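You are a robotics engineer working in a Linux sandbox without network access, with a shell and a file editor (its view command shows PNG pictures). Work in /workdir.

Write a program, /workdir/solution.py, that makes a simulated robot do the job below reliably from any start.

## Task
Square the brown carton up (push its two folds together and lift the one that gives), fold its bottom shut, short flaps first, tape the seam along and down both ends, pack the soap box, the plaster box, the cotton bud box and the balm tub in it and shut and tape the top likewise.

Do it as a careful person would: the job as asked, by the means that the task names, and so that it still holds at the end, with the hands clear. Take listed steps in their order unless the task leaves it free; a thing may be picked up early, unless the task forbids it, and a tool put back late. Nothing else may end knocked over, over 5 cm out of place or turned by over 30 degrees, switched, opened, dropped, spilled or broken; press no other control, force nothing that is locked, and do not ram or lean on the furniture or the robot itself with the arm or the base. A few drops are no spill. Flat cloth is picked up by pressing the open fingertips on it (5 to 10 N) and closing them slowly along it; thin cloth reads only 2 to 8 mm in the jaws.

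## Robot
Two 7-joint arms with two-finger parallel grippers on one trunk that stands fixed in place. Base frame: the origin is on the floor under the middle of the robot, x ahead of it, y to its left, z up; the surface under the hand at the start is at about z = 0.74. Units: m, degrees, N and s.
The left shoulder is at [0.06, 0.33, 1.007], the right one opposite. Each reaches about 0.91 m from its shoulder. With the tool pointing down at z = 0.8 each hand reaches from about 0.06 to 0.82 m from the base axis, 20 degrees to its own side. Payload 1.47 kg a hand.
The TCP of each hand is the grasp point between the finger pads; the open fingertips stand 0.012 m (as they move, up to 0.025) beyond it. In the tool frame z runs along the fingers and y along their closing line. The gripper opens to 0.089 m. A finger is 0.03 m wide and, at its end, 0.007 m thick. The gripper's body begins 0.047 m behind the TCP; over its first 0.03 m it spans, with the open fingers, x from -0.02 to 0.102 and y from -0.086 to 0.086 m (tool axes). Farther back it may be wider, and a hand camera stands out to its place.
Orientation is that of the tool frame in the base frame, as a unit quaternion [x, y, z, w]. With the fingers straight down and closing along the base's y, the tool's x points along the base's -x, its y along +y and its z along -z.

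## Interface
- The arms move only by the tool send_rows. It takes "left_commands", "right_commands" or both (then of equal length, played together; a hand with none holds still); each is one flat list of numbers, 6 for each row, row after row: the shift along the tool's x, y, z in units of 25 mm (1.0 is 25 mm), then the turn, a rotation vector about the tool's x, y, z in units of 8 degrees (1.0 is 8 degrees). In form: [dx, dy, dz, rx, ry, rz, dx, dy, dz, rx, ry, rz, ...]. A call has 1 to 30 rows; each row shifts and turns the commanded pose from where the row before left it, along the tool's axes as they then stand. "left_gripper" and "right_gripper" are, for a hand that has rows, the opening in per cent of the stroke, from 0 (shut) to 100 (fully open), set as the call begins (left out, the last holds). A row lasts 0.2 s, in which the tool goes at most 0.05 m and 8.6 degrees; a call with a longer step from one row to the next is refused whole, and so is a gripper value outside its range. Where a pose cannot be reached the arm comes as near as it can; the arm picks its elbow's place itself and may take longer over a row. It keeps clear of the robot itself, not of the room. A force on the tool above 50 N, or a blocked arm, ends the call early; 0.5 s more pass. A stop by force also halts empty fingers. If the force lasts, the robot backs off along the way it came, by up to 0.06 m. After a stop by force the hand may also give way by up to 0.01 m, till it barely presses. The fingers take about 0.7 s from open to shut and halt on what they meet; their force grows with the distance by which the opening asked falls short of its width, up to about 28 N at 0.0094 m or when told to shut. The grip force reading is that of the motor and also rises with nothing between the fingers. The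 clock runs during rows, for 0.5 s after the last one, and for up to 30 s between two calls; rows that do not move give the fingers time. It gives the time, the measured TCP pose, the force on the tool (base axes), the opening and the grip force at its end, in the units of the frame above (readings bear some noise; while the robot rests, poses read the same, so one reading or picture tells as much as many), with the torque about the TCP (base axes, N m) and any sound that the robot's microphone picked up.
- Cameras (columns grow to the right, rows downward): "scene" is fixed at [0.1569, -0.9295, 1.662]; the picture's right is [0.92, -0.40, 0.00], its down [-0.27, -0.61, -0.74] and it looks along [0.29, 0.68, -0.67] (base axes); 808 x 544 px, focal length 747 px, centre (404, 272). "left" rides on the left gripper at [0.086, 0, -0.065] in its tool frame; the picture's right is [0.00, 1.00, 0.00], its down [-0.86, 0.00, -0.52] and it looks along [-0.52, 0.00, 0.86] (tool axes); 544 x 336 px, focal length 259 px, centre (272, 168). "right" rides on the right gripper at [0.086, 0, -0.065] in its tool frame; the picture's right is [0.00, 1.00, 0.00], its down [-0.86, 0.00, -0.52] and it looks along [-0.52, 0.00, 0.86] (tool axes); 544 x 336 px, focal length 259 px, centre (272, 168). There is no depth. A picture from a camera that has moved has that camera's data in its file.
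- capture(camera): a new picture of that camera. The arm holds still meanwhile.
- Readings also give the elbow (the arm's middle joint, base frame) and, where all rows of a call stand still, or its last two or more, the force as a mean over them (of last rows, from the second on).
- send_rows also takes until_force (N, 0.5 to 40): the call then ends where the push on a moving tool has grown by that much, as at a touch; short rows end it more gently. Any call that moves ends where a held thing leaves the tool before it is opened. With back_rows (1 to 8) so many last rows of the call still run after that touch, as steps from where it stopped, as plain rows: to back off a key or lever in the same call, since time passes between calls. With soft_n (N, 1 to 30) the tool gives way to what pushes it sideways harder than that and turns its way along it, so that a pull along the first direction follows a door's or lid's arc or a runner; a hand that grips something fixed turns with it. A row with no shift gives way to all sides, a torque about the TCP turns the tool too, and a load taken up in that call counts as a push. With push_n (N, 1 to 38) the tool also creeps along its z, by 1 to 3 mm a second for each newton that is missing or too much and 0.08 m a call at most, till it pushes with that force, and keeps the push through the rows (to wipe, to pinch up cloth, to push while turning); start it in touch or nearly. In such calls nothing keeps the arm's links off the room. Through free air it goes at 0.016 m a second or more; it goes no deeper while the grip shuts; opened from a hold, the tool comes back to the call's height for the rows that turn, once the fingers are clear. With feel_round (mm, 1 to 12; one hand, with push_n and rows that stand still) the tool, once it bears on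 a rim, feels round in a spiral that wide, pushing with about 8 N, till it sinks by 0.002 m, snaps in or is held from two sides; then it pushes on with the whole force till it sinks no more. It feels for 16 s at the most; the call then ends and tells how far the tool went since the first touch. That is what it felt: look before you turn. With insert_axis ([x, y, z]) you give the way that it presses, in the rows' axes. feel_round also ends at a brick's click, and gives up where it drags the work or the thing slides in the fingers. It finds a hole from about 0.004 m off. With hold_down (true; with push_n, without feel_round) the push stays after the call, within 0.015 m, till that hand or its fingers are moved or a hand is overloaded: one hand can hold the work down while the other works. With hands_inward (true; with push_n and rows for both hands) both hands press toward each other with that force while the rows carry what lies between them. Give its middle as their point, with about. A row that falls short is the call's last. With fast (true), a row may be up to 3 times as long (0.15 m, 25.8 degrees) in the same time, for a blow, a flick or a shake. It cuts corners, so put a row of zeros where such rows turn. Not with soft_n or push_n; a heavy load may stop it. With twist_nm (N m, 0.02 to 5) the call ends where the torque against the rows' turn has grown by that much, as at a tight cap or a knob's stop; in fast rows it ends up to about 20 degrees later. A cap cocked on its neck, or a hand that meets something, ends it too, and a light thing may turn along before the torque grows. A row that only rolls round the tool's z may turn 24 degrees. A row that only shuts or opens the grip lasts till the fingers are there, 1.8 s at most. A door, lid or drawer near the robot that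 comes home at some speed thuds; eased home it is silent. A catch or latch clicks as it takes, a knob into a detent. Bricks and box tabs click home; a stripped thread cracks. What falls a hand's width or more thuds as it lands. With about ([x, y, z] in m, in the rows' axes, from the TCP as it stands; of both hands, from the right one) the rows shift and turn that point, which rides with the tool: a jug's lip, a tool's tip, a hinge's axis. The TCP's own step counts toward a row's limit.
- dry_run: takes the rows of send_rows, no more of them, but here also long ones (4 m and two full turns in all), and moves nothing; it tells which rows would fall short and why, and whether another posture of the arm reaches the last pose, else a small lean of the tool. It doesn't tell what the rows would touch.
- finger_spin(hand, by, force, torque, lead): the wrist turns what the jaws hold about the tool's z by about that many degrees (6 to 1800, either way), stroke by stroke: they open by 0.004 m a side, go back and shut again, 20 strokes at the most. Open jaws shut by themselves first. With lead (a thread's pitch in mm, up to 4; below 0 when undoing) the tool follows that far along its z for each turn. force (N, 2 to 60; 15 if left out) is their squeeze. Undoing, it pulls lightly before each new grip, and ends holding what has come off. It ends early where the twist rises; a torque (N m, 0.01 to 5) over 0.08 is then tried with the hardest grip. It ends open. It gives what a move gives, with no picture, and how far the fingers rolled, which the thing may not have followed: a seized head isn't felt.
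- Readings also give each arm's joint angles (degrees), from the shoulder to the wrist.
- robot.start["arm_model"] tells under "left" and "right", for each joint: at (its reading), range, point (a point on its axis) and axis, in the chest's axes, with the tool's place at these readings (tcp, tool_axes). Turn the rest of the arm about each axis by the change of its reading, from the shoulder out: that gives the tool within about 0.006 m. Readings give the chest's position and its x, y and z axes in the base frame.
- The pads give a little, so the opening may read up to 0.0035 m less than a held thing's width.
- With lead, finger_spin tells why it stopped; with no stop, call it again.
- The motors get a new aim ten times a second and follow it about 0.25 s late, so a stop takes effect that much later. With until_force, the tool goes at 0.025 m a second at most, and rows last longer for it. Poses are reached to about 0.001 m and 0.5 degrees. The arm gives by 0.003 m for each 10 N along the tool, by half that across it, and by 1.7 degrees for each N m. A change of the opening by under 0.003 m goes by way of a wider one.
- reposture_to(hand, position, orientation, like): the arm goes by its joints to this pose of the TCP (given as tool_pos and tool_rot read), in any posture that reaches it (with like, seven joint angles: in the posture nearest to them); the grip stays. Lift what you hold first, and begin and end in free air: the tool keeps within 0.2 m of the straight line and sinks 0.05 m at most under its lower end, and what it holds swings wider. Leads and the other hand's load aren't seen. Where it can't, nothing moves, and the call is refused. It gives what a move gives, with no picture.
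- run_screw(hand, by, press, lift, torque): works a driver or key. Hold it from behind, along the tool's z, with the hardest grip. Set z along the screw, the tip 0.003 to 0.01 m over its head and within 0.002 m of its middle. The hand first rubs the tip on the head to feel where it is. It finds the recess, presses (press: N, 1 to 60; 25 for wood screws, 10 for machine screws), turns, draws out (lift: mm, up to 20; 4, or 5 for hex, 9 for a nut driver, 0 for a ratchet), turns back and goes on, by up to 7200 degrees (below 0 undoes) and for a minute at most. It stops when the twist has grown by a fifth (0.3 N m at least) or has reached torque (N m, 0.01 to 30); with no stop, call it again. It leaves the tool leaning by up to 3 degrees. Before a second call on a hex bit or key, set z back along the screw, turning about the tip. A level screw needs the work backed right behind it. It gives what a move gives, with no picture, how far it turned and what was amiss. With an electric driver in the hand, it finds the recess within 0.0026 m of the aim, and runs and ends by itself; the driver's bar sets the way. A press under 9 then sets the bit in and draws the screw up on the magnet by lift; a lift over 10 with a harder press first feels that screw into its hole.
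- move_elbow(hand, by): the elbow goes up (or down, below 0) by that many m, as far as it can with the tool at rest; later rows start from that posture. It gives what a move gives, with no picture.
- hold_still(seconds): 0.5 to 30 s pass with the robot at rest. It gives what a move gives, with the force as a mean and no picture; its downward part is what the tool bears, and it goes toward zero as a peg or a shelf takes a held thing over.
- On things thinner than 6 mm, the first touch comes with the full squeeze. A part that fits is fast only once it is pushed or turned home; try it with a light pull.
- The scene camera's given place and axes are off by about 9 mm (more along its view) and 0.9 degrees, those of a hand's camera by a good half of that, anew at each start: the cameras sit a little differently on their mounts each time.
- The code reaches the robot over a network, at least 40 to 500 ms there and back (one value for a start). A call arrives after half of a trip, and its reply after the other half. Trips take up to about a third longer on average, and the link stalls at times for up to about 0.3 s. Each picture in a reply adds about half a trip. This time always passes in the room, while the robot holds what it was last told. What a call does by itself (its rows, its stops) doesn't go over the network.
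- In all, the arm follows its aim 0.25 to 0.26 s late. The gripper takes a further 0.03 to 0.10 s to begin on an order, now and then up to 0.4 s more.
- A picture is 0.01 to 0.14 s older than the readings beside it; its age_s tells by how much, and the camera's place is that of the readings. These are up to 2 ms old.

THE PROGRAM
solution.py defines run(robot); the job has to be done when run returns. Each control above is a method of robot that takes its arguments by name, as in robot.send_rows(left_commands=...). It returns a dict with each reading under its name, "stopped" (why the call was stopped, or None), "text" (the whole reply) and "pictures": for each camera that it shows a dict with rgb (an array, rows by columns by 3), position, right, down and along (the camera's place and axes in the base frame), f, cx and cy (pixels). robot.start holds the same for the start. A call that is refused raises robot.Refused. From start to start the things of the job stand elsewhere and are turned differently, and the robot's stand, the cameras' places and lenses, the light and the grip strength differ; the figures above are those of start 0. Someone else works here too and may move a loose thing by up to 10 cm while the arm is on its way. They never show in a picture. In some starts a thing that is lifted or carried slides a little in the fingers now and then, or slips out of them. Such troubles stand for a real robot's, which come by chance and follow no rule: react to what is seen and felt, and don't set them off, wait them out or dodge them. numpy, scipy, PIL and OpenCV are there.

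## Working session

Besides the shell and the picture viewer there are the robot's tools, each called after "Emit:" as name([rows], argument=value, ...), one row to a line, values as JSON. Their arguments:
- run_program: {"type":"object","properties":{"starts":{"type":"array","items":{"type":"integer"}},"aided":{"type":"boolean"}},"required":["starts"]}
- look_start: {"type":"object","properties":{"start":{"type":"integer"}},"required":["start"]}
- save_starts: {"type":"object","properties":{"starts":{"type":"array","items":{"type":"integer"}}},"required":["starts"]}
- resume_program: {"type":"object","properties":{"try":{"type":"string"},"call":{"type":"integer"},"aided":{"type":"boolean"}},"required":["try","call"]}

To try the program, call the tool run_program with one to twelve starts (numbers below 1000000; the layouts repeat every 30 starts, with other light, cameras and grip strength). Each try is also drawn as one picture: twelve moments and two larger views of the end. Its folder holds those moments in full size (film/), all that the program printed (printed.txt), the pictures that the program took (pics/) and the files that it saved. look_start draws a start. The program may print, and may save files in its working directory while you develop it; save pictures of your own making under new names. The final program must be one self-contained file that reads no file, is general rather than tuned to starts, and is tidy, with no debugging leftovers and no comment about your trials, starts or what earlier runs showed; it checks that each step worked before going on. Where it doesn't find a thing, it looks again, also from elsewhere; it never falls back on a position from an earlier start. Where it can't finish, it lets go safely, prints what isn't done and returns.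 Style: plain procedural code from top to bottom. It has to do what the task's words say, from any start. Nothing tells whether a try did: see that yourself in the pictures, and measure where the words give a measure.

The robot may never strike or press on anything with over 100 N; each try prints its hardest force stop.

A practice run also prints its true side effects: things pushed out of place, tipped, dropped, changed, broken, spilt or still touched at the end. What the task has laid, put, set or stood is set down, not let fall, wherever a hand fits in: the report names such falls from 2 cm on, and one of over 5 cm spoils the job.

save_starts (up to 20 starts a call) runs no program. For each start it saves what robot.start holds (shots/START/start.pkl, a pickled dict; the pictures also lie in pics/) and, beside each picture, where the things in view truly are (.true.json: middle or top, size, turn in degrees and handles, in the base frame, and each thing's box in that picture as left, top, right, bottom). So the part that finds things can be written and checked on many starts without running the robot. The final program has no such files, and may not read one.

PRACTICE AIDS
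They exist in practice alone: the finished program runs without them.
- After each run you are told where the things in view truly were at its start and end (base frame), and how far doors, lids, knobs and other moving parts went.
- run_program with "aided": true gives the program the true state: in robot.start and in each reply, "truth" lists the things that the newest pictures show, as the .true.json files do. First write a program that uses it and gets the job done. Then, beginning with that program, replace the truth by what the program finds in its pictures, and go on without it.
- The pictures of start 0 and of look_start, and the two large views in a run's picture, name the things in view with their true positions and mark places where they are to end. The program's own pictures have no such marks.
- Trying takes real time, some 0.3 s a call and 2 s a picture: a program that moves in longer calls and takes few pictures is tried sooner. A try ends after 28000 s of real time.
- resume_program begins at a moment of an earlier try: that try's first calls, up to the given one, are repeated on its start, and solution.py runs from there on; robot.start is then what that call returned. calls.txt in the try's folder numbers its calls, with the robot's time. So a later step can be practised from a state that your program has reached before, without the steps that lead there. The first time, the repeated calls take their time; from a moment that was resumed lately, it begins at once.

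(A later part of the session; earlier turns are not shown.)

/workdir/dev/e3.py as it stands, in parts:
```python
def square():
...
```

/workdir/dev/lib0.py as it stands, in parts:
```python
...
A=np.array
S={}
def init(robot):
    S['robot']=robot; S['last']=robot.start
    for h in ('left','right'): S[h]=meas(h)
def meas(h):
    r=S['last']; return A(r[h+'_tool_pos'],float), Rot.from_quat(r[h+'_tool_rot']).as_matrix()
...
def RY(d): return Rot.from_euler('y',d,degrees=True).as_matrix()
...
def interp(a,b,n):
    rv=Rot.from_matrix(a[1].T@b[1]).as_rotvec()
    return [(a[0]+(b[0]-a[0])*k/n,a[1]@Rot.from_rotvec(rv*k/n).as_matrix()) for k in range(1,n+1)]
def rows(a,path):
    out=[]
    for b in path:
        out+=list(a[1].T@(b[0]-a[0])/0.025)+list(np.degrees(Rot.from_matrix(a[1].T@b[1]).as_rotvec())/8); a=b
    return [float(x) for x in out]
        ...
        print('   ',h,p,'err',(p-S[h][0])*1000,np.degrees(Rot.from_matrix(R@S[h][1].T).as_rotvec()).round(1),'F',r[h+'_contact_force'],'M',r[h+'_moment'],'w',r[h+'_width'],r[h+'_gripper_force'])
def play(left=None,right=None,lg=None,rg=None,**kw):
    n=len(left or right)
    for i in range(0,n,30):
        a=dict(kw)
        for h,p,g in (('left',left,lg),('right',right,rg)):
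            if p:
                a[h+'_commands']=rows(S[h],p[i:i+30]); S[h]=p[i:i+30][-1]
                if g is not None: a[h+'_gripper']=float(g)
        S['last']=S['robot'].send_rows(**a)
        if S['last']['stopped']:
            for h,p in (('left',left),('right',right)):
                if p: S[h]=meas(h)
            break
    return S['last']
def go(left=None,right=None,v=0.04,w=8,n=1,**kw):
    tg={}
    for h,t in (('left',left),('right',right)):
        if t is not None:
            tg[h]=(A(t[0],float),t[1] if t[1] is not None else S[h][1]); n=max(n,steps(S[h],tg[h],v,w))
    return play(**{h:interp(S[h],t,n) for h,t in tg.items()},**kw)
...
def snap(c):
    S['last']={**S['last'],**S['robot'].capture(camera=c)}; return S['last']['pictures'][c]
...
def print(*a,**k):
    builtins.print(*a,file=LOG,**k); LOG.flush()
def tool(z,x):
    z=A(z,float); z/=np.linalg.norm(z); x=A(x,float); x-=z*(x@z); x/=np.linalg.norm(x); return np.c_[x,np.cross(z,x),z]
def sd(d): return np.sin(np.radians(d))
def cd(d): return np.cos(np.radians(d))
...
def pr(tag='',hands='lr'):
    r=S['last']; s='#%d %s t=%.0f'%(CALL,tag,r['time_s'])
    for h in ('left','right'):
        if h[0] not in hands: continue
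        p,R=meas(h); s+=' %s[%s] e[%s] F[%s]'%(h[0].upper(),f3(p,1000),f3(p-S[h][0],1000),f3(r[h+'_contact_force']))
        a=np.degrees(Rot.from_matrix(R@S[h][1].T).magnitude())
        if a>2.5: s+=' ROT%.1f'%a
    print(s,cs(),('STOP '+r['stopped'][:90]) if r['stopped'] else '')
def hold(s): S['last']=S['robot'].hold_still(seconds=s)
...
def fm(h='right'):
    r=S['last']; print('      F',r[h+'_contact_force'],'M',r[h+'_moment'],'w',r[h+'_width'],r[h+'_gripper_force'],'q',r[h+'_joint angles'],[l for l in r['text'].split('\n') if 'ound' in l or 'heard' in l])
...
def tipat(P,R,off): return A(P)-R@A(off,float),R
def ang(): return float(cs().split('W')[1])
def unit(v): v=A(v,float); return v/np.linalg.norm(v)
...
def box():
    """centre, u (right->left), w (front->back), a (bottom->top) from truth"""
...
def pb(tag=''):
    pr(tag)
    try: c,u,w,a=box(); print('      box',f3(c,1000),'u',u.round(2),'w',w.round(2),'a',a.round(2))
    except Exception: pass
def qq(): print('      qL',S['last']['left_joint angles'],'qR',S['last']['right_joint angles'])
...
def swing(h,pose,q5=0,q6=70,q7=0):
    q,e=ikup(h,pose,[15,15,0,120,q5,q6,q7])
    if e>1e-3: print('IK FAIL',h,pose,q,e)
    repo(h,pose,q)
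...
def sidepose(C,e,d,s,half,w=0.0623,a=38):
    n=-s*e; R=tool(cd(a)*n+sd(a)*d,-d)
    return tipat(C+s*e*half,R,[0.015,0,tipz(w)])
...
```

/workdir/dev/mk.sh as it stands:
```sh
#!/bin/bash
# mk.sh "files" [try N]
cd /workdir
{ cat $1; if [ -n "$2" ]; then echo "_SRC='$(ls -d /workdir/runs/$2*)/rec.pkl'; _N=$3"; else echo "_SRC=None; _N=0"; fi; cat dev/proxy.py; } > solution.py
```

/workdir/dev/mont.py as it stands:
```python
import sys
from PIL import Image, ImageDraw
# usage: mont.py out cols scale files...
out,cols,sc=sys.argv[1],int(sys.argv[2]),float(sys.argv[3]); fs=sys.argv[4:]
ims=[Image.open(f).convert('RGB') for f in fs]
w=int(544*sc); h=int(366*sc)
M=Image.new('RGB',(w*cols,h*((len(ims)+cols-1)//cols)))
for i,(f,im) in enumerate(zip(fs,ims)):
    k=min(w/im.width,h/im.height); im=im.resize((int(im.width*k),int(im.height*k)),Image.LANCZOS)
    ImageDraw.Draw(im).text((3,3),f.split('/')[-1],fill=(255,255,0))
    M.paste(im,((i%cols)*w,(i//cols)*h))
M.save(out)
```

```bash
cd /workdir; cat dev/proxy.py; echo ------; cat dev/e2.py; echo -----; cat dev/e4.py; echo ----; cat dev/kin.py; cat runs/024_start5/log.txt
```

```text
# ---- practice-only wrapper: records replies, replays them when resuming ----
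import pickle as _pk, builtins as _bi, traceback as _tb
class _Proxy:
    def __init__(s,robot,src,n):
        s.r=robot; s.Refused=robot.Refused; s.n=n; s.i=0; s.f=open('rec.pkl','wb'); s.old=[]
        if src:
            with open(src,'rb') as f:
                try:
                    while True: s.old.append(_pk.load(f))
                except EOFError: pass
            s.start=s.old.pop(0)
        else: s.start=robot.start
        _pk.dump(s.start,s.f); s.warned=0
    def __getattr__(s,name):
        def call(**kw):
            s.i+=1; globals()['CALL']=s.i
            if s.i<=s.n:
                nm,k,rep=s.old[s.i-1]
                same=nm==name and k.keys()==kw.keys() and all((np.shape(k[a])==np.shape(kw[a]) and np.allclose(k[a],kw[a],atol=0.04)) if not isinstance(k[a],str) else k[a]==kw[a] for a in k)
                if not same and s.warned<3: s.warned+=1; _bi.print('REPLAY MISMATCH at call',s.i,nm,name)
                kw=k; name_=nm
            else:
                name_=name
                try: rep=getattr(s.r,name)(**kw)
                except s.Refused as e: rep=('refused',str(e))
            _pk.dump((name_,kw,rep),s.f); s.f.flush()
            if isinstance(rep,tuple): raise s.Refused(rep[1])
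            return rep
        return call
_run=run
def run(robot):
    try: _run(_Proxy(robot,_SRC,_N))
    except Exception: _bi.print(_tb.format_exc()[-900:])
------
def run(robot):
    init(robot)
    c=A(T('brown carton')['centre'])
    go(right=([0.6,-0.42,0.95],DOWN),left=([c[0],c[1]+0.06,0.80],DOWN),lg=0); snap('right')
    g=T('red tape gun'); G=RZ(g['yaw']); gc=A(g['centre'])
    grip=(A([-0.062,-0.019,0.003]),DOWN)
    p=gc+G@grip[0]; R=G@grip[1]
    go(right=(p+[0,0,0.06],R),left=([c[0],c[1]+0.06,0.763],DOWN),rg=60,n=8); go(right=(p,R),v=0.01); pr('at'); fm()
    go(right=(p,R),n=5,rg=0); pr('shut'); fm()
    go(right=(p+[0,0,0.03],R),v=0.008); hold(1); pr('lift'); fm(); snap('right')
    go(right=(p+[0,0,0.2],R),v=0.02); hold(1); pr('lift'); fm()
    t=-X; C=A([c[0]+0.08,c[1]-0.17,0.7525+0.012])
    tg=gunpose(C+[0,0,0.04],t,60,grip); print(tg)
    go(right=tg,v=0.02,w=5); hold(1); pr('over'); fm(); snap('scene'); snap('right')
    def roller():
        p,R=meas('right'); G=R@grip[1].T; return p+G@(ROLLER-grip[0])

    def st(tag):
        r=S['last']; g=T('red tape gun'); p,R=meas('right'); G=R@grip[1].T
        print('#%d'%CALL,tag,'C',f3(roller(),1000),'cmd',f3(C,1000),'F',r['right_contact_force'],'My',r['right_moment'][1],'w',r['right_width'],'slip',f3(G.T@(A(g['centre'])-p)+grip[0],1000) if g else '',(r['stopped'] or '')[:60],r['text'].split(']]')[-1].strip()[:100])
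    C0=C.copy()
    for beta,F in ((60,16),(45,12),(25,6),(85,14),(110,10),(128,6),(140,6)):
        print('beta',beta)
        C=C0+[0,0,0.02]; go(right=gunpose(C,t,beta,grip),v=0.02,w=5)
        C=C0+[0,0,0.003]; go(right=gunpose(C,t,beta,grip),v=0.008)
        for k in range(9):
            C=C-[0,0,0.004]; go(right=gunpose(C,t,beta,grip),n=2)
            if S['last']['right_contact_force'][2]+4>F: break
        hold(1); st('press')
        for k in range(2):
            C=C+t*0.025; go(right=gunpose(C,t,beta,grip),n=5); st('roll')
        C=C*[1,1,0]+[0,0,C0[2]+0.025]; go(right=gunpose(C,t,beta,grip),n=5); st('lift')
        snap('scene')
        if abs(S['last']['right_contact_force'][0])>1.8: break
-----
def run(robot):
    init(robot)
    go(right=([0.45,-0.3,1.1],DOWN))
    repo('left',([0.40,0.25,1.1],RZ(180)@DOWN),[-10,-20,0,120,0,80,0]); qq()
    repo('right',([0.40,-0.25,1.1],RZ(180)@DOWN),[10,-20,0,120,0,80,0]); qq()
    def aim(h,pos,tg):
        a=unit(A(tg)-pos); go(**{h:campose(A(pos)+a,a,1,np.cross(a,Z))}); qq(); snap(h)
    aim('left',[0.45,0.15,1.15],[0.25,0.65,0.95])
    aim('left',[0.55,0.30,1.15],[0.25,0.65,0.95])
    aim('left',[0.45,0.25,1.15],[0.8,0.65,0.95])
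    aim('right',[0.45,-0.1,1.15],[0.9,-0.5,1.1])
    aim('right',[0.45,-0.3,1.15],[0.9,-0.5,1.1])
    aim('right',[0.45,-0.2,1.15],[0.3,-0.8,0.9])
----
import numpy as np, pickle, cv2
from scipy.spatial.transform import Rotation as Rot
from PIL import Image
np.set_printoptions(precision=3, suppress=True, linewidth=170)
A=np.array
_d=pickle.load(open('/workdir/shots/0/start.pkl','rb')); AM=_d['arm_model']; CH=A([0,0,1.007])
def rotm(ax,a):
    x,y,z=ax; K=A([[0,-z,y],[z,0,-x],[-y,x,0]]); return np.eye(3)+np.sin(a)*K+(1-np.cos(a))*K@K
def fk(h,q,full=False):
    m=AM[h]; R=np.eye(3); t=np.zeros(3); P=[];Ax=[];Fr=[]
    for i in range(7):
        ax=A(m['axis'][i]); ax=ax/np.linalg.norm(ax); p=A(m['point'][i])+CH
        P.append(R@p+t); Ax.append(R@ax)
        Ri=rotm(ax,np.radians(q[i]-m['at'][i])); t=t+R@(p-Ri@p); R=R@Ri; Fr.append((R,t))
    tcp=R@(A(m['tcp'])+CH)+t; Rt=R@A(m['tool_axes']).T
    return (tcp,Rt,A(P),A(Ax)) if full else (tcp,Rt)
LIM=A(AM['left']['range'])
def ik(h,pose,q,it=60,null=0.0,qn=None):
    q=A(q,float)
    for k in range(it):
        p,R,P,Ax=fk(h,q,True)
        e=np.r_[pose[0]-p,0.3*Rot.from_matrix(pose[1]@R.T).as_rotvec()]
        if np.linalg.norm(e)<2e-4 and (k>8 or not null): break
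        J=np.vstack([np.cross(Ax,p-P).T,0.3*Ax.T])
        Jp=J.T@np.linalg.inv(J@J.T+1e-4*np.eye(6)); dq=Jp@e
        if null and k<8:
            mid=LIM.mean(1) if qn is None else qn; u=(q-mid)/(LIM[:,1]-LIM[:,0])*2
            dq+=(np.eye(7)-Jp@J)@(-null*u**3)
        dq*=min(1,0.3/np.abs(dq).max()); q=np.clip(q+np.degrees(dq),LIM[:,0]+3,LIM[:,1]-3)
    return q,np.linalg.norm(e)
def sols(h,pose,n=30,seed=0):
    rs=np.random.RandomState(seed); out=[]
    for i in range(n):
        q0=A([rs.uniform(-30,60),rs.uniform(-30,50),rs.uniform(-40,40),rs.uniform(50,140),rs.uniform(-170,170),rs.uniform(-60,150),rs.uniform(-170,170)])
        q,e=ik(h,pose,q0,100,0.3)
        if e<1e-3: out.append(q)
    return out
def box_pts(lo,hi,s=0.012):
    g=[np.linspace(a,b,max(2,int(np.ceil((b-a)/s))+1)) for a,b in zip(lo,hi)]
    X=np.stack(np.meshgrid(*g,indexing='ij'),-1).reshape(-1,3)
    return X[((X==A(lo))|(X==A(hi))).any(1)]
def tipz(w): return float(np.interp(w,[0,.0127,.036,.0623,.089],[.0243,.0251,.0246,.0208,.0123]))
def hand_boxes(w):
    t=tipz(w); B=[]
    for s in (-1,1):
        a,b=sorted((s*w/2,s*(w/2+.007))); B.append(('tip',[-.015,a,t-.045],[.015,b,t]))
        a,b=sorted((s*w/2,s*(w/2+.0125))); B.append(('finger',[-.009,a,t-.052],[.009,b,t-.012]))
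        a,b=sorted((s*(w/2+.002),s*(w/2+.03))); B.append(('knuckle',[-.008,a,-.047-w*.1],[.008,b,t-.054]))
        k=.052+w/.089*.034; a,b=sorted((s*.03,s*k)); B.append(('knuckle',[-.007,a,-.047-w*.4],[.007,b,-.042-w*.12]))
    B+=[('body',[-.025,-.051,-.08],[.025,.051,-.047]),('body',[-.033,-.051,-.125],[.033,.051,-.08]),('body',[-.038,-.045,-.18],[.038,.045,-.125]),
        ('box',[-.06,-.018,-.127],[-.03,.018,-.086]),('cam',[.077,-.014,-.104],[.114,.014,-.068]),('cam',[.035,-.006,-.135],[.08,.006,-.098])]
    return B
def hand_pts(pose,w):
    B=hand_boxes(w); P=[box_pts(lo,hi) for _,lo,hi in B]
    return np.vstack(P)@pose[1].T+pose[0], sum([[b[0]]*len(p) for b,p in zip(B,P)],[])
def arm_spheres(h,q):
    p,R,P,Ax=fk(h,q,True); S=[]
    def seg(a,b,r0,r1,n=5):
        for t in np.linspace(0,1,n): S.append(np.r_[a+(b-a)*t,r0+(r1-r0)*t])
    seg(P[0]-[0,0,.25],P[0],.063,.065); seg(P[0],P[2],.068,.058); seg(P[2],P[3],.06,.065,2)
    d=Ax[4]*np.sign(Ax[4]@(P[4]-P[3])); k=P[4]-d*0.3425
    seg(P[3],k+d*.09,.062,.055,4); seg(k+d*.09,P[4],.052,.052,7)
    w=P[6]-R[:,2]*0.097; seg(P[4],w,.052,.045,3); seg(w,P[6],.045,.04,4)
    return A(S)
def box_dist(X,c,R,half):
    L=np.abs((X-c)@R)-half; return np.linalg.norm(np.maximum(L,0),axis=1)+np.minimum(L.max(1),0)
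# ---- drawing: items are ('box',c,R,half,colour) or ('sph',c,r,colour)
def hand_items(pose,w,col=(200,200,210)):
    return [('box',pose[0]+pose[1]@((A(lo)+hi)/2),pose[1],(A(hi)-lo)/2,col if n=='body' else (60,60,60)) for n,lo,hi in hand_boxes(w)]
def arm_items(h,q,w):
    col=(200,210,240) if h=='left' else (240,210,200)
    return [('sph',s[:3],s[3],col) for s in arm_spheres(h,q)]+hand_items(fk(h,q),w,col)
def gun_items(c,R):
    it=[('box',c+R@[-.094,-.019,0],R,A([.06,.01,.015]),(200,40,40))]
    for (x,y,r,col) in ((.0345,.008,.0545,(200,130,40)),(.1415,-.0505,.012,(30,30,30))):
        for a in (0,30,60):
            it.append(('box',c+R@[x,y,0],R@rotm([0,0,1],np.radians(a)),A([r*.966,r*.26,.026]),col)); it.append(('box',c+R@[x,y,0],R@rotm([0,0,1],np.radians(a+90)),A([r*.966,r*.26,.026]),col))
    it.append(('box',c+R@[.126,-.029,0],R@rotm([0,0,1],.8),A([.006,.001,.026]),(250,250,250))); return it
def render(items,view,up,centre,span,W=520):
    v=A(view,float); v/=np.linalg.norm(v); r=np.cross(v,up); r/=np.linalg.norm(r); d=np.cross(v,r); M=np.c_[r,d,v]; k=W/span
    Z=np.full((W,W),9.); I=np.full((W,W,3),255,np.uint8); U,V=np.meshgrid((np.arange(W)-W/2)/k,(np.arange(W)-W/2)/k)
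    for it in items:
        c=(it[1]-centre)@M; rad=it[2] if it[0]=='sph' else np.linalg.norm(it[3])
        sl=(slice(max(0,int((c[1]-rad)*k+W/2)),max(0,int((c[1]+rad)*k+W/2)+1)),slice(max(0,int((c[0]-rad)*k+W/2)),max(0,int((c[0]+rad)*k+W/2)+1)))
        u=U[sl]-c[0]; w=V[sl]-c[1]
        if u.size==0: continue
        if it[0]=='sph':
            s=rad**2-u*u-w*w; hit=s>0; z=-np.sqrt(np.maximum(s,0)); sh=.5+.5*(-z/rad)
        else:
            Rb=M.T@it[2]; o=u[...,None]*Rb[0]+w[...,None]*Rb[1]; dr=Rb[2]+1e-9
            t1=(-it[3]-o)/dr; t2=(it[3]-o)/dr; tn=np.minimum(t1,t2); z=tn.max(-1); hit=z<np.maximum(t1,t2).min(-1)
            sh=(.55+.45*np.abs(A([.3,.5,.81])@Rb))[tn.argmax(-1)]
        z=z+c[2]; m=hit&(z<Z[sl]); Z[sl][m]=z[m]; I[sl][m]=(sh[m][:,None]*A(it[-1])).astype(np.uint8)
    return I
def views(items,centre,span=0.9,W=420):
    return np.hstack([render(items,v,u,A(centre),span,W) for v,u in (([0,0,-1],[1,0,0]),([-1,0,-.02],[0,0,1]),([0,1,-.02],[0,0,1]),([-1,.5,-.7],[0,0,1]))])
def tool(z,x):
    z=A(z,float); z/=np.linalg.norm(z); x=A(x,float); x-=z*(x@z); x/=np.linalg.norm(x); return np.c_[x,np.cross(z,x),z]
def RZ(d): return rotm([0,0,1],np.radians(d))
def RY(d): return rotm([0,1,0],np.radians(d))
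def RX(d): return rotm([1,0,0],np.radians(d))
DOWN=np.diag([-1.,1,-1])
def sd(d): return np.sin(np.radians(d))
def cd(d): return np.cos(np.radians(d))
def track(h,q,path,sub=2):
    q=A(q,float); out=[]; p0,R0=fk(h,q)
    for p1,R1 in path:
        rv=Rot.from_matrix(R0.T@R1).as_rotvec(); n=int(max(sub,np.linalg.norm(p1-p0)/.02,np.linalg.norm(rv)/.07))
        for k in range(1,n+1):
            p=p0+(p1-p0)*k/n; R=R0@Rot.from_rotvec(rv*k/n).as_matrix()
            for it in range(2):
                pp,RR,P,Ax=fk(h,q,True); e=np.r_[p-pp,Rot.from_matrix(R@RR.T).as_rotvec()]
                J=np.vstack([np.cross(Ax,pp-P).T,Ax.T]); q=q+np.degrees(J.T@np.linalg.solve(J@J.T+1e-4*np.eye(6),e))
        p0,R0=p1,R1; out.append(q)
    return out
def elbow(h,q): return fk(h,q,True)[2][3]
def smin(h,q):
    p,R,P,Ax=fk(h,q,True); w=p-R[:,2]*.27
    return np.linalg.svd(np.vstack([np.cross(Ax,w-P).T,.3*Ax.T]),compute_uv=False)[-1]
def ikup(h,pose,q):
    """IK, then slide along the null space to the highest elbow"""
    q,e=ik(h,pose,q,100)
    if e>1e-3: return q,e
    for k in range(60):
        p,R,P,Ax=fk(h,q,True); J=np.vstack([np.cross(Ax,p-P).T,Ax.T]); n=np.linalg.svd(J)[2][-1]
        cost=lambda q:-elbow(h,q)[2]+.02*(((q-LIM.mean(1))/(LIM[:,1]-LIM[:,0])*2)**8).sum()
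        g=cost(q+n)-cost(q-n)
        if abs(g)<2e-5: break
        q,e=ik(h,pose,q-n*np.clip(g*4000,-6,6),20)
    return q,e
def sidepose(C,e,d,s,half,w=0.0623,a=24):
    n=-s*e; R=tool(cd(a)*n+sd(a)*d,-d)
    return C+s*e*half-R@[0.015,0,tipz(w)],R
X,Y,Z=np.eye(3)
def room(c):
    cx,cy=c; I=np.eye(3); lean=RY(36)
    return {'table':(A([cx+.165,cy-.06,.64]),I,A([.345,.62,.1])),'cab':(A([cx-.756,cy+.8,.89]),I,A([.3,.305,.11])),'basket':(A([cx-.656,cy+.8,1.05]),I,A([.16,.23,.06])),
      'shelf':(A([cx+.39,cy-.735,1.45]),I,A([.2,.5,.19])),'leaflet':(A([cx+.195+.0965,cy-.05,.8725]),lean,A([.003,.26,.164])),
      'goods':(A([cx+.015,cy+.31,.76]),I,A([.12,.12,.02])),'gun':(A([cx+.035,cy-.41,.769]),I,A([.18,.07,.029])),'stand':(A([-.1,0,.64]),I,A([.27,.45,.1]))}
def hand_sph(pose,w):
    t=tipz(w); L=[]
    for s in (-1,1):
        L+=[(x,s*(w/2+.003),z,.006) for x in (-.01,.01) for z in (t-.005,t-.025)]+[(0,s*(w/2+.015),t-.06,.014),(0,s*(.04+w*.38),-.047-w*.2,.012),(0,s*.028,-.07,.026),(0,s*.022,-.105,.033)]
    L+=[(0,0,-.15,.043),(-.042,0,-.106,.022),(.095,0,-.086,.023),(.055,0,-.115,.015)]
    L=A(L); return np.c_[L[:,:3]@pose[1].T+pose[0],L[:,3]]
def body(h,q,w):
    S=arm_spheres(h,q); return S,hand_sph(fk(h,q),w)
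def clear(h,q,w,obs):
    S,H=body(h,q,w); B=np.vstack([S[5:],H]); out={}
    for n,(c,R,half) in obs.items(): out[n]=(box_dist(B[:,:3],c,R,half)-B[:,3]).min()
    far=np.vstack([S[19:],H]); near=S[:8]
    out['self']=(np.linalg.norm(far[:,None,:3]-near[None,:,:3],axis=2)-far[:,None,3]-near[None,:,3]).min()
    return out
def between(qL,qR,wL,wR):
    a=np.vstack(body('left',qL,wL)); b=np.vstack(body('right',qR,wR))
    return (np.linalg.norm(a[:,None,:3]-b[None,:,:3],axis=2)-a[:,None,3]-b[None,:,3]).min()
def margin(Q): Q=A(Q); return np.minimum(Q-LIM[:,0],LIM[:,1]-Q).min(0)
def branches(h,pose):
    out=[]
    for q5,q6 in ((0,70),(80,70),(-80,70),(-80,-60),(0,-50)):
        for q7 in (-120,0,120):
            q,e=ik(h,pose,[15,20,0,120,q5,q6,q7],40)
            if e>1e-3 or any(np.abs(q-o)[4:].max()<70 for o in out): continue
            q,e=ikup(h,pose,q)
            if e>1e-3 or any(np.abs(q-o)[3:].max()<20 for o in out) or abs(q[2])>100: continue
            out.append(q)
    return out
#4 down t=11 L[570,128,765] e[-1,-0,-1] F[0,1,-1] R[571,-274,776] e[-0,1,0] F[-1,0,-0] C[0.571,-0.005,0.742] y-90 t0 W2.0 
      F [-0.6, 0.0, -0.5] M [0.0, 0.01, -0.01] w 0.0298 0.1 q [-0.1, 25.8, 0.4, 117.6, 31.0, 40.7, -24.0] []
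      qL [16.0, 30.2, 3.4, 112.9, 13.5, 34.6, 7.9] qR [-0.1, 25.8, 0.4, 117.6, 31.0, 40.7, -24.0]
#5 in t=14 L[574,111,766] e[3,13,1] F[-2,16,3] R[572,-258,777] e[1,-14,0] F[0,-16,0] C[0.574,-0.007,0.742] y-90 t0 W2.2 
folds 0.10050644096267485 -0.2642850031135024 0.105 -0.265
#6 th8 t=16 L[575,109,767] e[4,18,1] F[0,22,3] R[573,-258,794] e[2,-16,2] F[0,-20,1] C[0.575,-0.009,0.742] y-91 t0 W8.7 
#7 th15 t=18 L[575,106,766] e[4,15,1] F[0,18,3] R[573,-258,811] e[2,-13,1] F[0,-16,2] C[0.575,-0.012,0.742] y-91 t0 W15.7 
#8 th30 t=20 L[572,100,766] e[1,6,-0] F[-0,9,0] R[573,-252,847] e[2,-6,2] F[0,-9,2] C[0.573,-0.02,0.742] y-90 t0 W30.3 
#9 th45 t=21 L[573,96,765] e[2,6,-1] F[0,8,-1] R[572,-236,877] e[1,-5,3] F[0,-7,4] C[0.573,-0.027,0.742] y-90 t0 W45.0 
#10 th60 t=23 L[571,91,766] e[0,5,0] F[1,6,-1] R[573,-213,901] e[2,-5,5] F[-1,-6,6] C[0.573,-0.035,0.743] y-90 t0 W60.5 
#11 th70 t=25 L[572,90,765] e[1,7,-1] F[-0,9,-2] R[573,-195,912] e[2,-5,5] F[-0,-6,8] C[0.573,-0.038,0.742] y-90 t0 W68.8 
#12 th80 t=27 L[572,85,765] e[1,6,-1] F[-1,8,-1] R[573,-175,919] e[2,-5,7] F[-2,-5,9] C[0.573,-0.045,0.742] y-90 t0 W80.2 
[ 0.571  -0.1698  0.9119] [ 0.571  -0.1747  0.912 ]
#15 press t=30 L[572,88,765] e[1,7,-1] F[0,10,-1] R[574,-160,919] e[3,-6,6] F[-2,-8,9] C[0.574,-0.046,0.742] y-90 t0 W83.6 
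#16 press t=32 L[570,86,764] e[-0,1,-1] F[-0,4,-2] R[572,-137,917] e[1,-2,3] F[0,-3,3] C[0.572,-0.076,0.743] y-90 t0 W103.6 
#17 left off t=34 L[572,96,771] e[1,-1,2] F[0,0,0] R[572,-136,917] e[1,-1,2] F[1,-1,4] C[0.571,-0.076,0.742] y-90 t0 W103.8 
#18 left away t=36 L[569,216,930] e[-2,-1,-0] F[1,0,-0] R[571,-136,917] e[0,-1,2] F[1,1,3] C[0.571,-0.076,0.742] y-90 t0 W103.8 
#19 arc 100 t=37 R[571,-122,917] e[0,0,0] F[-1,-1,3] C[0.571,-0.068,0.742] y-90 t0 W104.6 STOP stopped in row 3 (right hand): the held thing left the tool; the commanded pose is now the
#20 arc 115 t=39 R[570,-77,906] e[-1,-1,1] F[0,0,0] C[0.571,-0.06,0.742] y-90 t0 W116.6 
#21 arc 125 t=40 R[571,-54,894] e[0,-0,1] F[-1,-0,2] C[0.571,-0.06,0.742] y-90 t0 W125.7 
#22 arc 130 t=42 R[571,-44,886] e[0,-1,1] F[1,0,1] C[0.57,-0.06,0.742] y-90 t0 W130.2 
#23 arc 80 t=46 R[571,-167,920] e[-0,-1,6] F[-2,-1,9] C[0.571,-0.062,0.742] y-90 t0 W81.0 
#25 === rest after 130 0s t=50 R[570,-165,926] e[-1,0,-1] F[-0,0,0] C[0.571,-0.062,0.742] y-90 t0 W74.9 
#30 arc 90 t=59 R[571,-158,919] e[-0,-1,2] F[-0,-1,5] C[0.571,-0.062,0.742] y-91 t0 W78.7 
#32 arc 130 t=64 R[572,-61,885] e[1,-1,0] F[-1,2,4] C[0.572,-0.088,0.742] y-91 t0 W131.0 
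#34 arc 80 t=74 R[571,-185,920] e[-0,-2,6] F[-2,-2,11] C[0.572,-0.09,0.742] y-91 t0 W81.1 
#36 === rest after 130 5s t=78 R[570,-183,926] e[-0,-0,-1] F[-0,-0,0] C[0.572,-0.09,0.742] y-91 t0 W81.2 
#41 arc 90 t=86 R[573,-188,921] e[2,-3,4] F[0,-3,6] C[0.573,-0.1,0.742] y-91 t0 W92.2 
#43 arc 130 t=91 R[571,-88,884] e[-0,0,-1] F[0,0,1] C[0.571,-0.101,0.742] y-90 t0 W131.5 
#45 arc 80 t=106 R[571,-211,920] e[-0,0,6] F[-2,-1,7] C[0.573,-0.102,0.742] y-90 t0 W81.6 
#47 === rest after 130 10s t=110 R[569,-210,927] e[-2,1,-0] F[0,0,-0] C[0.572,-0.102,0.742] y-90 t0 W81.5 
#52 arc 90 t=118 R[572,-200,922] e[1,-3,5] F[0,-4,8] C[0.575,-0.108,0.742] y-91 t0 W88.7 
#54 arc 130 t=123 R[570,-100,885] e[-1,0,-1] F[-0,2,2] C[0.572,-0.11,0.742] y-90 t0 W131.3 
#56 arc 80 t=158 R[572,-224,920] e[1,-1,6] F[-4,-2,12] C[0.574,-0.114,0.742] y-90 t0 W82.8 
#58 === rest after 130 30s t=162 R[570,-224,926] e[-1,-1,-1] F[-0,-0,0] C[0.574,-0.114,0.742] y-91 t0 W82.5 
#61 arc 135 t=169 R[571,-102,878] e[0,1,1] F[-1,-2,4] C[0.573,-0.115,0.742] y-90 t0 W135.0 
#62 arc 80 t=174 R[572,-236,919] e[1,-1,5] F[-4,-1,10] C[0.575,-0.121,0.742] y-90 t0 W81.9 
#64 === rest after 135 0s t=178 R[571,-236,921] e[0,0,-0] F[1,0,0] C[0.575,-0.121,0.742] y-90 t0 W81.6 
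#69 arc 90 t=185 R[573,-220,921] e[2,-5,4] F[-0,-4,7] C[0.576,-0.122,0.742] y-90 t0 W82.7 
#71 arc 135 t=191 R[573,-111,878] e[2,-1,2] F[-0,-0,4] C[0.576,-0.136,0.742] y-90 t0 W135.0 
#73 arc 80 t=226 R[572,-243,921] e[1,-1,7] F[-5,-1,12] C[0.577,-0.139,0.742] y-91 t0 W82.4 
#75 === rest after 135 30s t=230 R[572,-242,927] e[1,-0,-0] F[-0,0,-0] C[0.577,-0.139,0.742] y-91 t0 W82.3 
#78 arc 140 t=238 R[576,-122,877] e[5,-3,10] F[-3,-6,17] C[0.581,-0.135,0.742] y-90 t0 W135.0 
#79 arc 80 t=240 R[571,-127,878] e[0,0,0] F[-0,0,-0] C[0.578,-0.137,0.742] y-91 t0 W134.9 STOP stopped in row 4 (right hand): the held thing left the tool; the commanded pose is now the
```

View /workdir/start0/pics/000_scene.png

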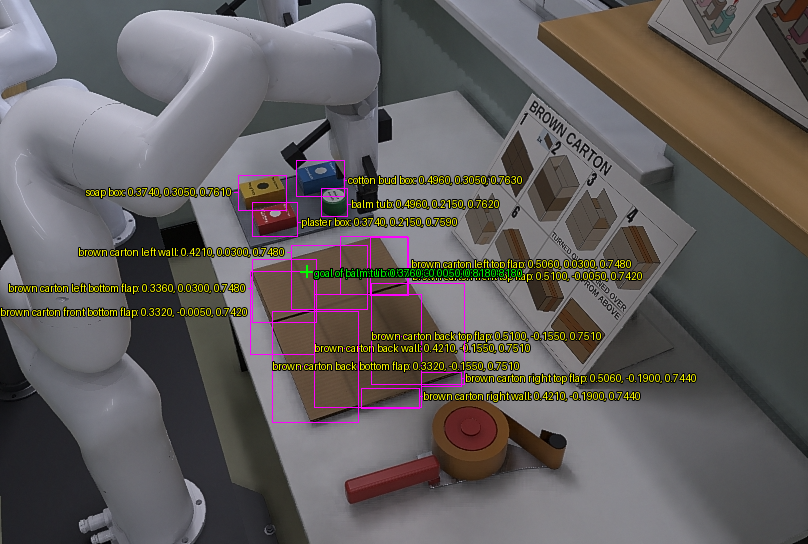

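```bash
cd /workdir; python - <<'E'
import re
s=open('dev/lib0.py').read()
old=s[s.index("def play("):s.index("def go(")]
new='''def play(left=None,right=None,lg=None,rg=None,**kw):
    n=len(left or right); i=0
    while i<n:
        a=dict(kw); m=min(30,n-i)
        for h,p,g in (('left',left,lg),('right',right,rg)):
            if p:
                a[h+'_commands']=rows(S[h],p[i:i+m]); S[h]=p[i+m-1]
                if g is not None: a[h+'_gripper']=float(g)
        S['last']=S['robot'].send_rows(**a); st=S['last']['stopped']
        if st:
            for h,p in (('left',left),('right',right)):
                if p: S[h]=meas(h)
            if 'left the tool' not in st: break
            print('   (stop:',st,')')
            import re
            k=re.search(r'row (\\d+)',st); m=max(1,int(k.group(1))-1) if k else m
        i+=m
    return S['last']
'''
s=s.replace(old,new)
open('dev/lib0.py','w').write(s)
e=open('dev/e3.py').read()
sq=e[:e.index("def run(")]
open('dev/p1.py','w').write(sq+'''
def overbend():
    x,yA,yC,w,at=S['sq']
    yB=yC-0.04+0.15
    def top(t,dz,lean=0):
        R=tool([0,sd(lean),-cd(lean)],X); return tipat([x,yB-0.15*cd(t),0.7465+0.15*sd(t)-dz],R,[0,w/2,0.0248])
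    go(left=(S['left'][0]+[0,0.002,0],None),right=top(86,0.010,10),n=6); pr('press')
    go(left=(S['left'][0]+[0,0.003,0],None),right=top(92,0.007,2),n=6); pr('press')
    go(left=(S['left'][0]+[0,0.012,0.004],None),n=3); pr('left off')
    go(left=(S['left'][0]+[0,0.12,0.16],None)); pr('left away')
    def dz(t): return np.interp(t,[85,110,125],[0.005,0.003,0.001])
    def arc(a,b):
        play(right=[top(t,dz(t)) for t in np.linspace(a,b,int(abs(a-b)/3)+2)[1:]]); pr('arc %d'%b,'r')
        assert abs(ang()-b)<25
    arc(92,135); hold(22); pr('held'); arc(135,105)
    go(right=top(100,-0.02),n=4); pr('off'); hold(3); pr('rest')
    go(right=(S['right'][0]+[0,-0.1,0.1],None)); snap('scene'); pb('done')
''')
E
cat > dev/e6.py <<'E'
def run(robot):
    init(robot)
    square(); overbend()
    c,u,w,a=box()
    e=unit(u*[1,1,0]); C=c.copy()
    def sp(C,d,half,e=e): return dict(left=sidepose(C,e,d,1,half),right=sidepose(C,e,d,-1,half))
    P=sp(C+[0,0,0.12],-Z,0.113+0.04)
    go(left=S['left'],right=S['right'],lg=70,rg=70)
    swing('left',P['left'],75,55,-145); qq(); swing('right',P['right'],75,55,-145); qq(); snap('scene'); pb('swung')
    go(**sp(C,-Z,0.113+0.03),v=0.02); pb('beside')
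    go(**sp(C,-Z,0.113-0.002),v=0.005); pb('touch')
    go(**sp(C,-Z,0.113-0.006),v=0.005); pb('press'); fm('left'); fm('right')
    C1=C+[0,0,0.08]
    go(**sp(C1,-Z,0.107),v=0.015); pb('lift'); snap('scene')
    for t0,t1 in ((0,45),(45,90)):
        Q=[sp(C1,RY(t)@-Z,0.107) for t in np.linspace(t0,t1,10)[1:]]
        play(left=[q['left'] for q in Q],right=[q['right'] for q in Q]); pb('turn'); qq()
    snap('scene'); pb()
E
dev/mk.sh "dev/lib0.py dev/p1.py dev/e6.py" 022 14; cat runs/022_start5/calls.txt | head -20
```

```text
1 3.4 s reposture_to
2 7.5 s reposture_to
3 9.2 s send_rows
4 11.4 s send_rows
5 14.2 s send_rows
6 15.9 s send_rows
7 17.7 s send_rows
8 19.5 s send_rows
9 21.2 s send_rows
10 23.1 s send_rows
11 24.9 s send_rows
12 27.1 s send_rows
13 27.4 s capture
14 27.8 s capture
```

Emit:
resume_program(try="022_start5", call=14, aided=true)

```text
start 5: the program ran to its end; ended at 94 s after 23 calls; force stops 0; side effects: carton right is still touched; carton left is still touched; picture: runs/025_start5/film.png
truly, at the start (base frame, m): brown carton middle [0.571, -0.005, 0.742], turned -90.0 degrees; soap box middle [0.524, 0.305, 0.761], turned -90.0 degrees; brown carton inside top [0.526, -0.005, 0.818], turned -90.0 degrees; plaster box middle [0.524, 0.215, 0.759], turned -90.0 degrees; cotton bud box middle [0.646, 0.305, 0.763], turned -90.0 degrees; balm tub middle [0.646, 0.215, 0.762], turned -90.0 degrees; brown carton back bottom flap middle [0.482, -0.155, 0.751], turned to 0.0 degrees (shut 90.0, open 0.0); brown carton right bottom flap middle [0.486, -0.19, 0.744], turned to -0.0 degrees (shut 90.0, open 0.0); brown carton front bottom flap middle [0.482, -0.005, 0.742], turned to 0.0 degrees (shut 90.0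, open 0.0); brown carton left bottom flap middle [0.486, 0.03, 0.748], turned to 0.0 degrees (shut 90.0, open 0.0); brown carton back wall middle [0.571, -0.155, 0.751], turned to 178.0 degrees (shut 90.0, open 0.0); brown carton right wall middle [0.571, -0.19, 0.744], turned to 2.0 degrees (shut 90.0, open 0.0); goods board middle [0.586, 0.26, 0.744], turned -90.0 degrees; brown carton left wall middle [0.571, 0.03, 0.748], turned to 2.0 degrees (shut 90.0, open 0.0); brown carton back top flap middle [0.66, -0.155, 0.751], turned to 0.0 degrees (shut 90.0, open 0.0); brown carton right top flap middle [0.656, -0.19, 0.744], turned to -0.0 degrees (shut 90.0, open 0.0)
truly, at the end (base frame, m): brown carton middle [0.499, -0.072, 0.897], turned -90.0 degrees; soap box middle [0.524, 0.305, 0.761], turned -90.0 degrees; brown carton inside top [0.576, -0.072, 0.941], turned -90.0 degrees; plaster box middle [0.524, 0.215, 0.759], turned -90.0 degrees; cotton bud box middle [0.646, 0.305, 0.763], turned -90.0 degrees; brown carton left wall middle [0.576, 0.043, 0.897], turned to 92.2 degrees (shut 90.0, open 0.0); brown carton right wall middle [0.575, -0.181, 0.896], turned to 92.2 degrees (shut 90.0, open 0.0); brown carton right bottom flap middle [0.576, -0.181, 0.981], turned to 0.0 degrees (shut 90.0, open 0.0); brown carton left bottom flap middle [0.576, 0.043, 0.981], turned to -0.0 degrees (shut 90.0, open 0.0); brown carton left top flap middle [0.576, 0.043, 0.812], turned to -0.0 degrees (shut 90.0, open 0.0); brown carton right top flap middle [0.575, -0.181, 0.811], turned to 0.0 degrees (shut 90.0, open 0.0); brown carton back wall middle [0.652, -0.066, 0.896], turned to 87.9 degrees (shut 90.0, open 0.0); brown carton front bottom flap middle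 [0.499, -0.072, 0.986], turned to 0.0 degrees (shut 90.0, open 0.0); brown carton back bottom flap middle [0.653, -0.066, 0.985], turned to 0.0 degrees (shut 90.0, open 0.0); brown carton back top flap middle [0.652, -0.066, 0.807], turned to 0.0 degrees (shut 90.0, open 0.0); brown carton front top flap middle [0.498, -0.071, 0.808], turned to 0.1 degrees (shut 90.0, open 0.0)
truly, parts that move: brown carton back bottom flap turns from 90 (shut) to 0 (open) degrees: 0 at the start, 0 to 0 on the way, 0 at the end; brown carton right bottom flap turns from 90 (shut) to 0 (open) degrees: -0 at the start, -0 to -0 on the way, 0 at the end; brown carton front bottom flap turns from 90 (shut) to 0 (open) degrees: 0 at the start, 0 to 0 on the way, 0 at the end; brown carton left bottom flap turns from 90 (shut) to 0 (open) degrees: 0 at the start, 0 to 0 on the way, -0 at the end; brown carton back wall turns from 90 (shut) to 0 (open) degrees: 178 at the start, 45 to 178 on the way, 87.9 at the end; brown carton right wall turns from 90 (shut) to 0 (open) degrees: 2 at the start, 2 to 135 on the way, 92.2 at the end; brown carton left wall turns from 90 (shut) to 0 (open) degrees: 2 at the start, 2 to 135 on the way, 92.2 at the end; brown carton back top flap turns from 90 (shut) to 0 (open) degrees: 0 at the start, 0 to 0 on the way, 0 at the end
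```

```bash
cd /workdir; sed -n '15,$p' runs/025_start5/log.txt; ls runs/025_start5/pics; python dev/mont.py tmp/m.png 2 0.8 runs/025_start5/pics/*scene.png
```

```text
#17 left off t=34 L[571,96,772] e[0,-1,2] F[0,0,0] R[572,-136,917] e[1,-1,3] F[1,-0,3] C[0.572,-0.076,0.742] y-90 t0 W103.5 
#18 left away t=36 L[570,216,930] e[-1,-1,0] F[1,0,-0] R[572,-136,917] e[1,-1,2] F[1,-0,3] C[0.571,-0.076,0.742] y-90 t0 W103.6 
#19 arc 135 t=39 R[570,-34,878] e[-1,-1,2] F[1,-0,4] C[0.571,-0.071,0.742] y-90 t0 W135.0 
#20 held t=62 L[570,215,929] e[-1,-1,-0] F[0,0,-0] R[570,-34,878] e[-1,-1,2] F[-1,-1,4] C[0.571,-0.071,0.742] y-90 t0 W135.0 
#21 arc 105 t=65 R[572,-102,916] e[1,-2,4] F[-1,0,3] C[0.572,-0.074,0.742] y-90 t0 W105.8 
#22 off t=67 L[570,215,929] e[-1,-1,-0] F[1,0,-0] R[572,-114,940] e[1,-1,1] F[-0,0,0] C[0.572,-0.074,0.742] y-90 t0 W92.9 
#23 rest t=70 L[570,216,929] e[-1,-1,-0] F[-1,-0,0] R[572,-114,940] e[1,-1,1] F[0,1,0] C[0.572,-0.074,0.742] y-90 t0 W92.8 
#25 done t=72 L[570,216,929] e[-1,-1,-0] F[0,-1,-0] R[569,-214,1041] e[-2,-1,2] F[-0,-0,-1] C[0.572,-0.074,0.742] y-90 t0 G[0.642,-0.423,0.769] y8 t0 W92.8 
      box 572,-69,819 u [0.   1.   0.02] w [0.   0.03 1.  ] a [1. 0. 0.]
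      qL [6.3, 16.3, 0.1, 112.2, 61.3, 63.0, -119.3] qR [14.1, 8.4, -1.3, 94.5, 0.0, 77.0, 12.7]
      qL [6.2, 16.1, 0.1, 112.4, 61.3, 63.0, -119.2] qR [-13.7, 17.4, 3.3, 109.7, 52.6, 74.5, -125.5]
#29 swung t=81 L[572,109,940] e[-0,0,-0] F[-0,1,-0] R[573,-248,940] e[0,-0,0] F[-0,1,-0] C[0.572,-0.074,0.742] y-90 t0 W92.8 
      box 572,-69,819 u [0.   1.   0.02] w [0.   0.03 1.  ] a [1. 0. 0.]
#30 beside t=83 L[573,101,819] e[0,2,-0] F[-1,-0,0] R[572,-239,821] e[-1,-1,1] F[-0,0,-0] C[0.572,-0.074,0.742] y-90 t0 W92.8 
      box 572,-69,819 u [0.   1.   0.02] w [0.   0.03 1.  ] a [1. 0. 0.]
#31 touch t=86 L[572,69,818] e[0,2,-2] F[0,2,1] R[572,-209,820] e[-0,-3,-0] F[-1,-2,0] C[0.572,-0.073,0.742] y-90 t0 W92.6 
      box 572,-69,819 u [0.   1.   0.02] w [0.   0.03 1.  ] a [1. 0. 0.]
#32 press t=86 L[574,69,818] e[1,6,-2] F[-1,8,-0] R[573,-208,820] e[1,-6,-0] F[0,-7,-0] C[0.573,-0.073,0.742] y-90 t0 W92.4 
      box 573,-70,819 u [0.   1.   0.03] w [0.   0.02 1.  ] a [1. 0. 0.]
      F [-0.7, 7.5, -0.3] M [0.0, 0.02, -0.19] w 0.0626 1.1 q [8.4, 30.6, 4.5, 111.5, 70.2, 51.9, -130.9] []
      F [0.0, -7.4, -0.4] M [-0.02, 0.01, 0.13] w 0.0624 1.5 q [-8.8, 29.2, 4.6, 112.9, 59.6, 61.7, -135.9] []
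#33 lift t=88 L[572,69,900] e[0,6,-0] F[-0,7,-1] R[571,-208,901] e[-1,-6,1] F[0,-7,-0] C[0.572,-0.072,0.823] y-90 t0 W92.2 
      box 572,-69,900 u [0.   1.   0.02] w [0.   0.02 1.  ] a [1. 0. 0.]
#35 turn t=91 L[575,69,899] e[2,6,-1] F[0,8,0] R[574,-208,899] e[1,-6,-1] F[0,-8,-0] C[0.521,-0.072,0.844] y-90 t45 W92.2 
      box 576,-69,898 u [0.02 1.   0.02] w [0.71 0.01 0.7 ] a [ 0.7   0.   -0.71]
      qL [5.3, 43.2, 0.8, 81.9, 55.6, 91.6, -78.9] qR [-10.0, 43.7, 3.4, 80.2, 45.8, 100.4, -84.1]
#36 turn t=94 L[576,70,898] e[2,6,-1] F[-1,10,0] R[576,-207,899] e[3,-5,0] F[-0,-10,-0] C[0.499,-0.071,0.897] y-90 t90 W92.2 
      box 576,-68,897 u [0.03 1.   0.  ] w [1.   0.01 0.  ] a [ 0.  0. -1.]
      qL [-0.7, 68.6, 7.3, 54.7, 63.2, 116.1, -37.2] qR [-13.3, 71.3, 8.3, 48.9, 54.9, 126.8, -38.5]
#37  t=94 L[576,70,898] e[2,6,-1] F[-1,10,0] R[576,-207,899] e[3,-5,0] F[-0,-10,-0] C[0.499,-0.072,0.897] y-90 t90 W92.1 
      box 576,-68,897 u [ 0.02  1.   -0.  ] w [ 1.    0.01 -0.01] a [-0.01  0.   -1.  ]
020_scene.json
020_scene.png
035_scene.json
035_scene.png
040_scene.json
040_scene.png
046_scene.json
046_scene.png
050_scene.json
050_scene.png
```

View /workdir/tmp/m.png

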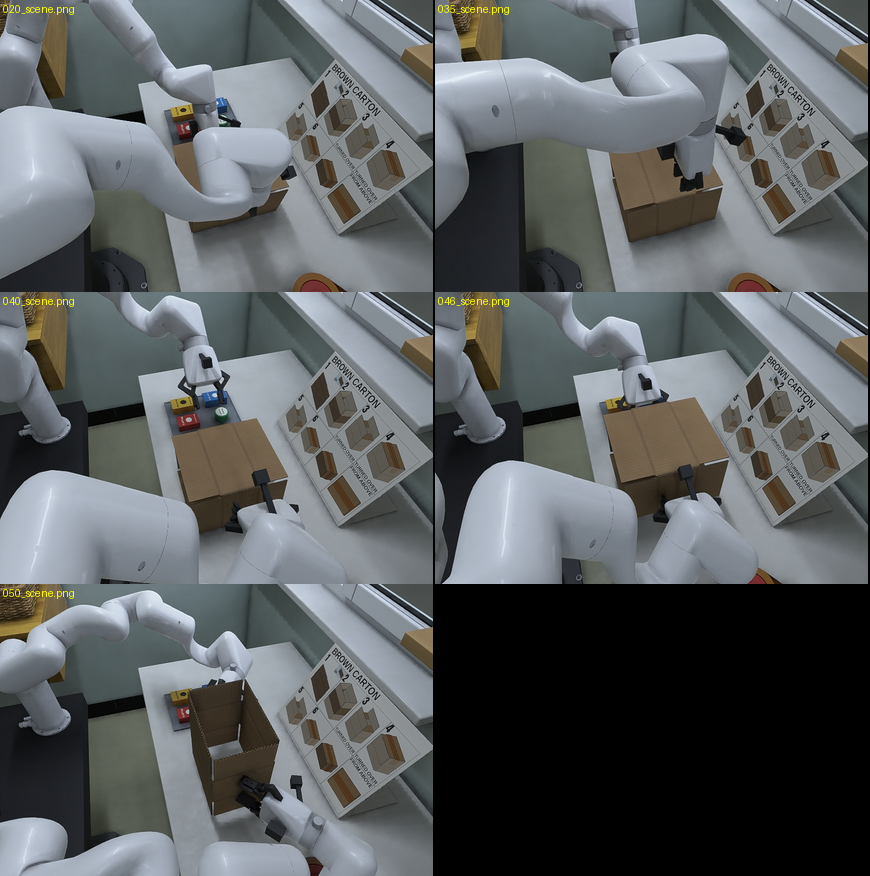

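```bash
cd /workdir
cat >> dev/p1.py <<'E'
def turn1():
    c,u,w,a=box()
    e=unit(u*[1,1,0]); C=c.copy()
    def sp(C,d,half,e=e): return dict(left=sidepose(C,e,d,1,half),right=sidepose(C,e,d,-1,half))
    P=sp(C+[0,0,0.12],-Z,0.113+0.04)
    go(left=S['left'],right=S['right'],lg=70,rg=70)
    swing('left',P['left'],75,55,-145); qq(); swing('right',P['right'],75,55,-145); qq(); snap('scene'); pb('swung')
    go(**sp(C,-Z,0.113+0.03),v=0.02); pb('beside')
    go(**sp(C,-Z,0.113-0.002),v=0.005); pb('touch')
    go(**sp(C,-Z,0.113-0.006),v=0.005); pb('press'); fm('left'); fm('right')
    C1=C+[0,0,0.08]
    go(**sp(C1,-Z,0.107),v=0.015); pb('lift'); snap('scene')
    for t0,t1 in ((0,45),(45,90)):
        Q=[sp(C1,RY(t)@-Z,0.107) for t in np.linspace(t0,t1,10)[1:]]
        play(left=[q['left'] for q in Q],right=[q['right'] for q in Q]); pb('turn'); qq()
    snap('scene'); pb()
    C2=A([C1[0]-0.02,C1[1],0.8665])
    go(**sp(C2+[0,0,0.006],-X,0.107),v=0.01); go(**sp(C2,-X,0.107),v=0.003); pb('set')
    go(**sp(C2,-X,0.15),v=0.008); pb('free')
    go(**sp(C2+[0,0,0.2],-X,0.19),v=0.04,lg=0,rg=0); pb('up')
E
cat > dev/e6.py <<'E'
def run(robot):
    init(robot)
    square(); overbend(); turn1()
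    c,u,w,a=box(); u=unit(u*[1,1,0])
    def fl(s,t,r=0.055,out=0.0,up=0):
        n=-s*u; lean=15
        R=tool(sd(lean)*n-cd(lean)*Z,-n)
        P=c+s*u*0.1115+Z*0.047+r*(sd(t)*n+cd(t)*Z)+(0.0015+out)*(-cd(t)*n+sd(t)*Z)+Z*up
        return tipat(P,R,[-0.015*np.clip((105-t)/15,-1,1),0,0.0243])
    both=lambda *a,**k: dict(left=fl(1,*a,**k),right=fl(-1,*a,**k))
    P=both(0,out=0.02,up=0.08); swing('left',P['left'],20,60,-90); swing('right',P['right'],20,60,-90); qq()
    go(**both(0,out=0.02)); snap('scene'); snap('left'); pb('ready')
    def arc(a,b):
        Q=[both(t) for t in np.linspace(a,b,int(abs(a-b)/6)+2)[1:]]
        play(left=[q['left'] for q in Q],right=[q['right'] for q in Q]); pb('arc %d'%b)
    go(**both(0),v=0.01)
    arc(0,30); arc(30,60); arc(60,90); snap('scene'); arc(90,110); 
    arc(110,50); pb('rest'); arc(50,125); arc(125,135);  snap('left'); arc(135,60); hold(2); pb('rest')
    arc(60,135); hold(20); arc(135,60); hold(2); pb('rest'); snap('scene')
E
dev/mk.sh "dev/lib0.py dev/p1.py dev/e6.py" 025 37
```

```text
(no output)
```

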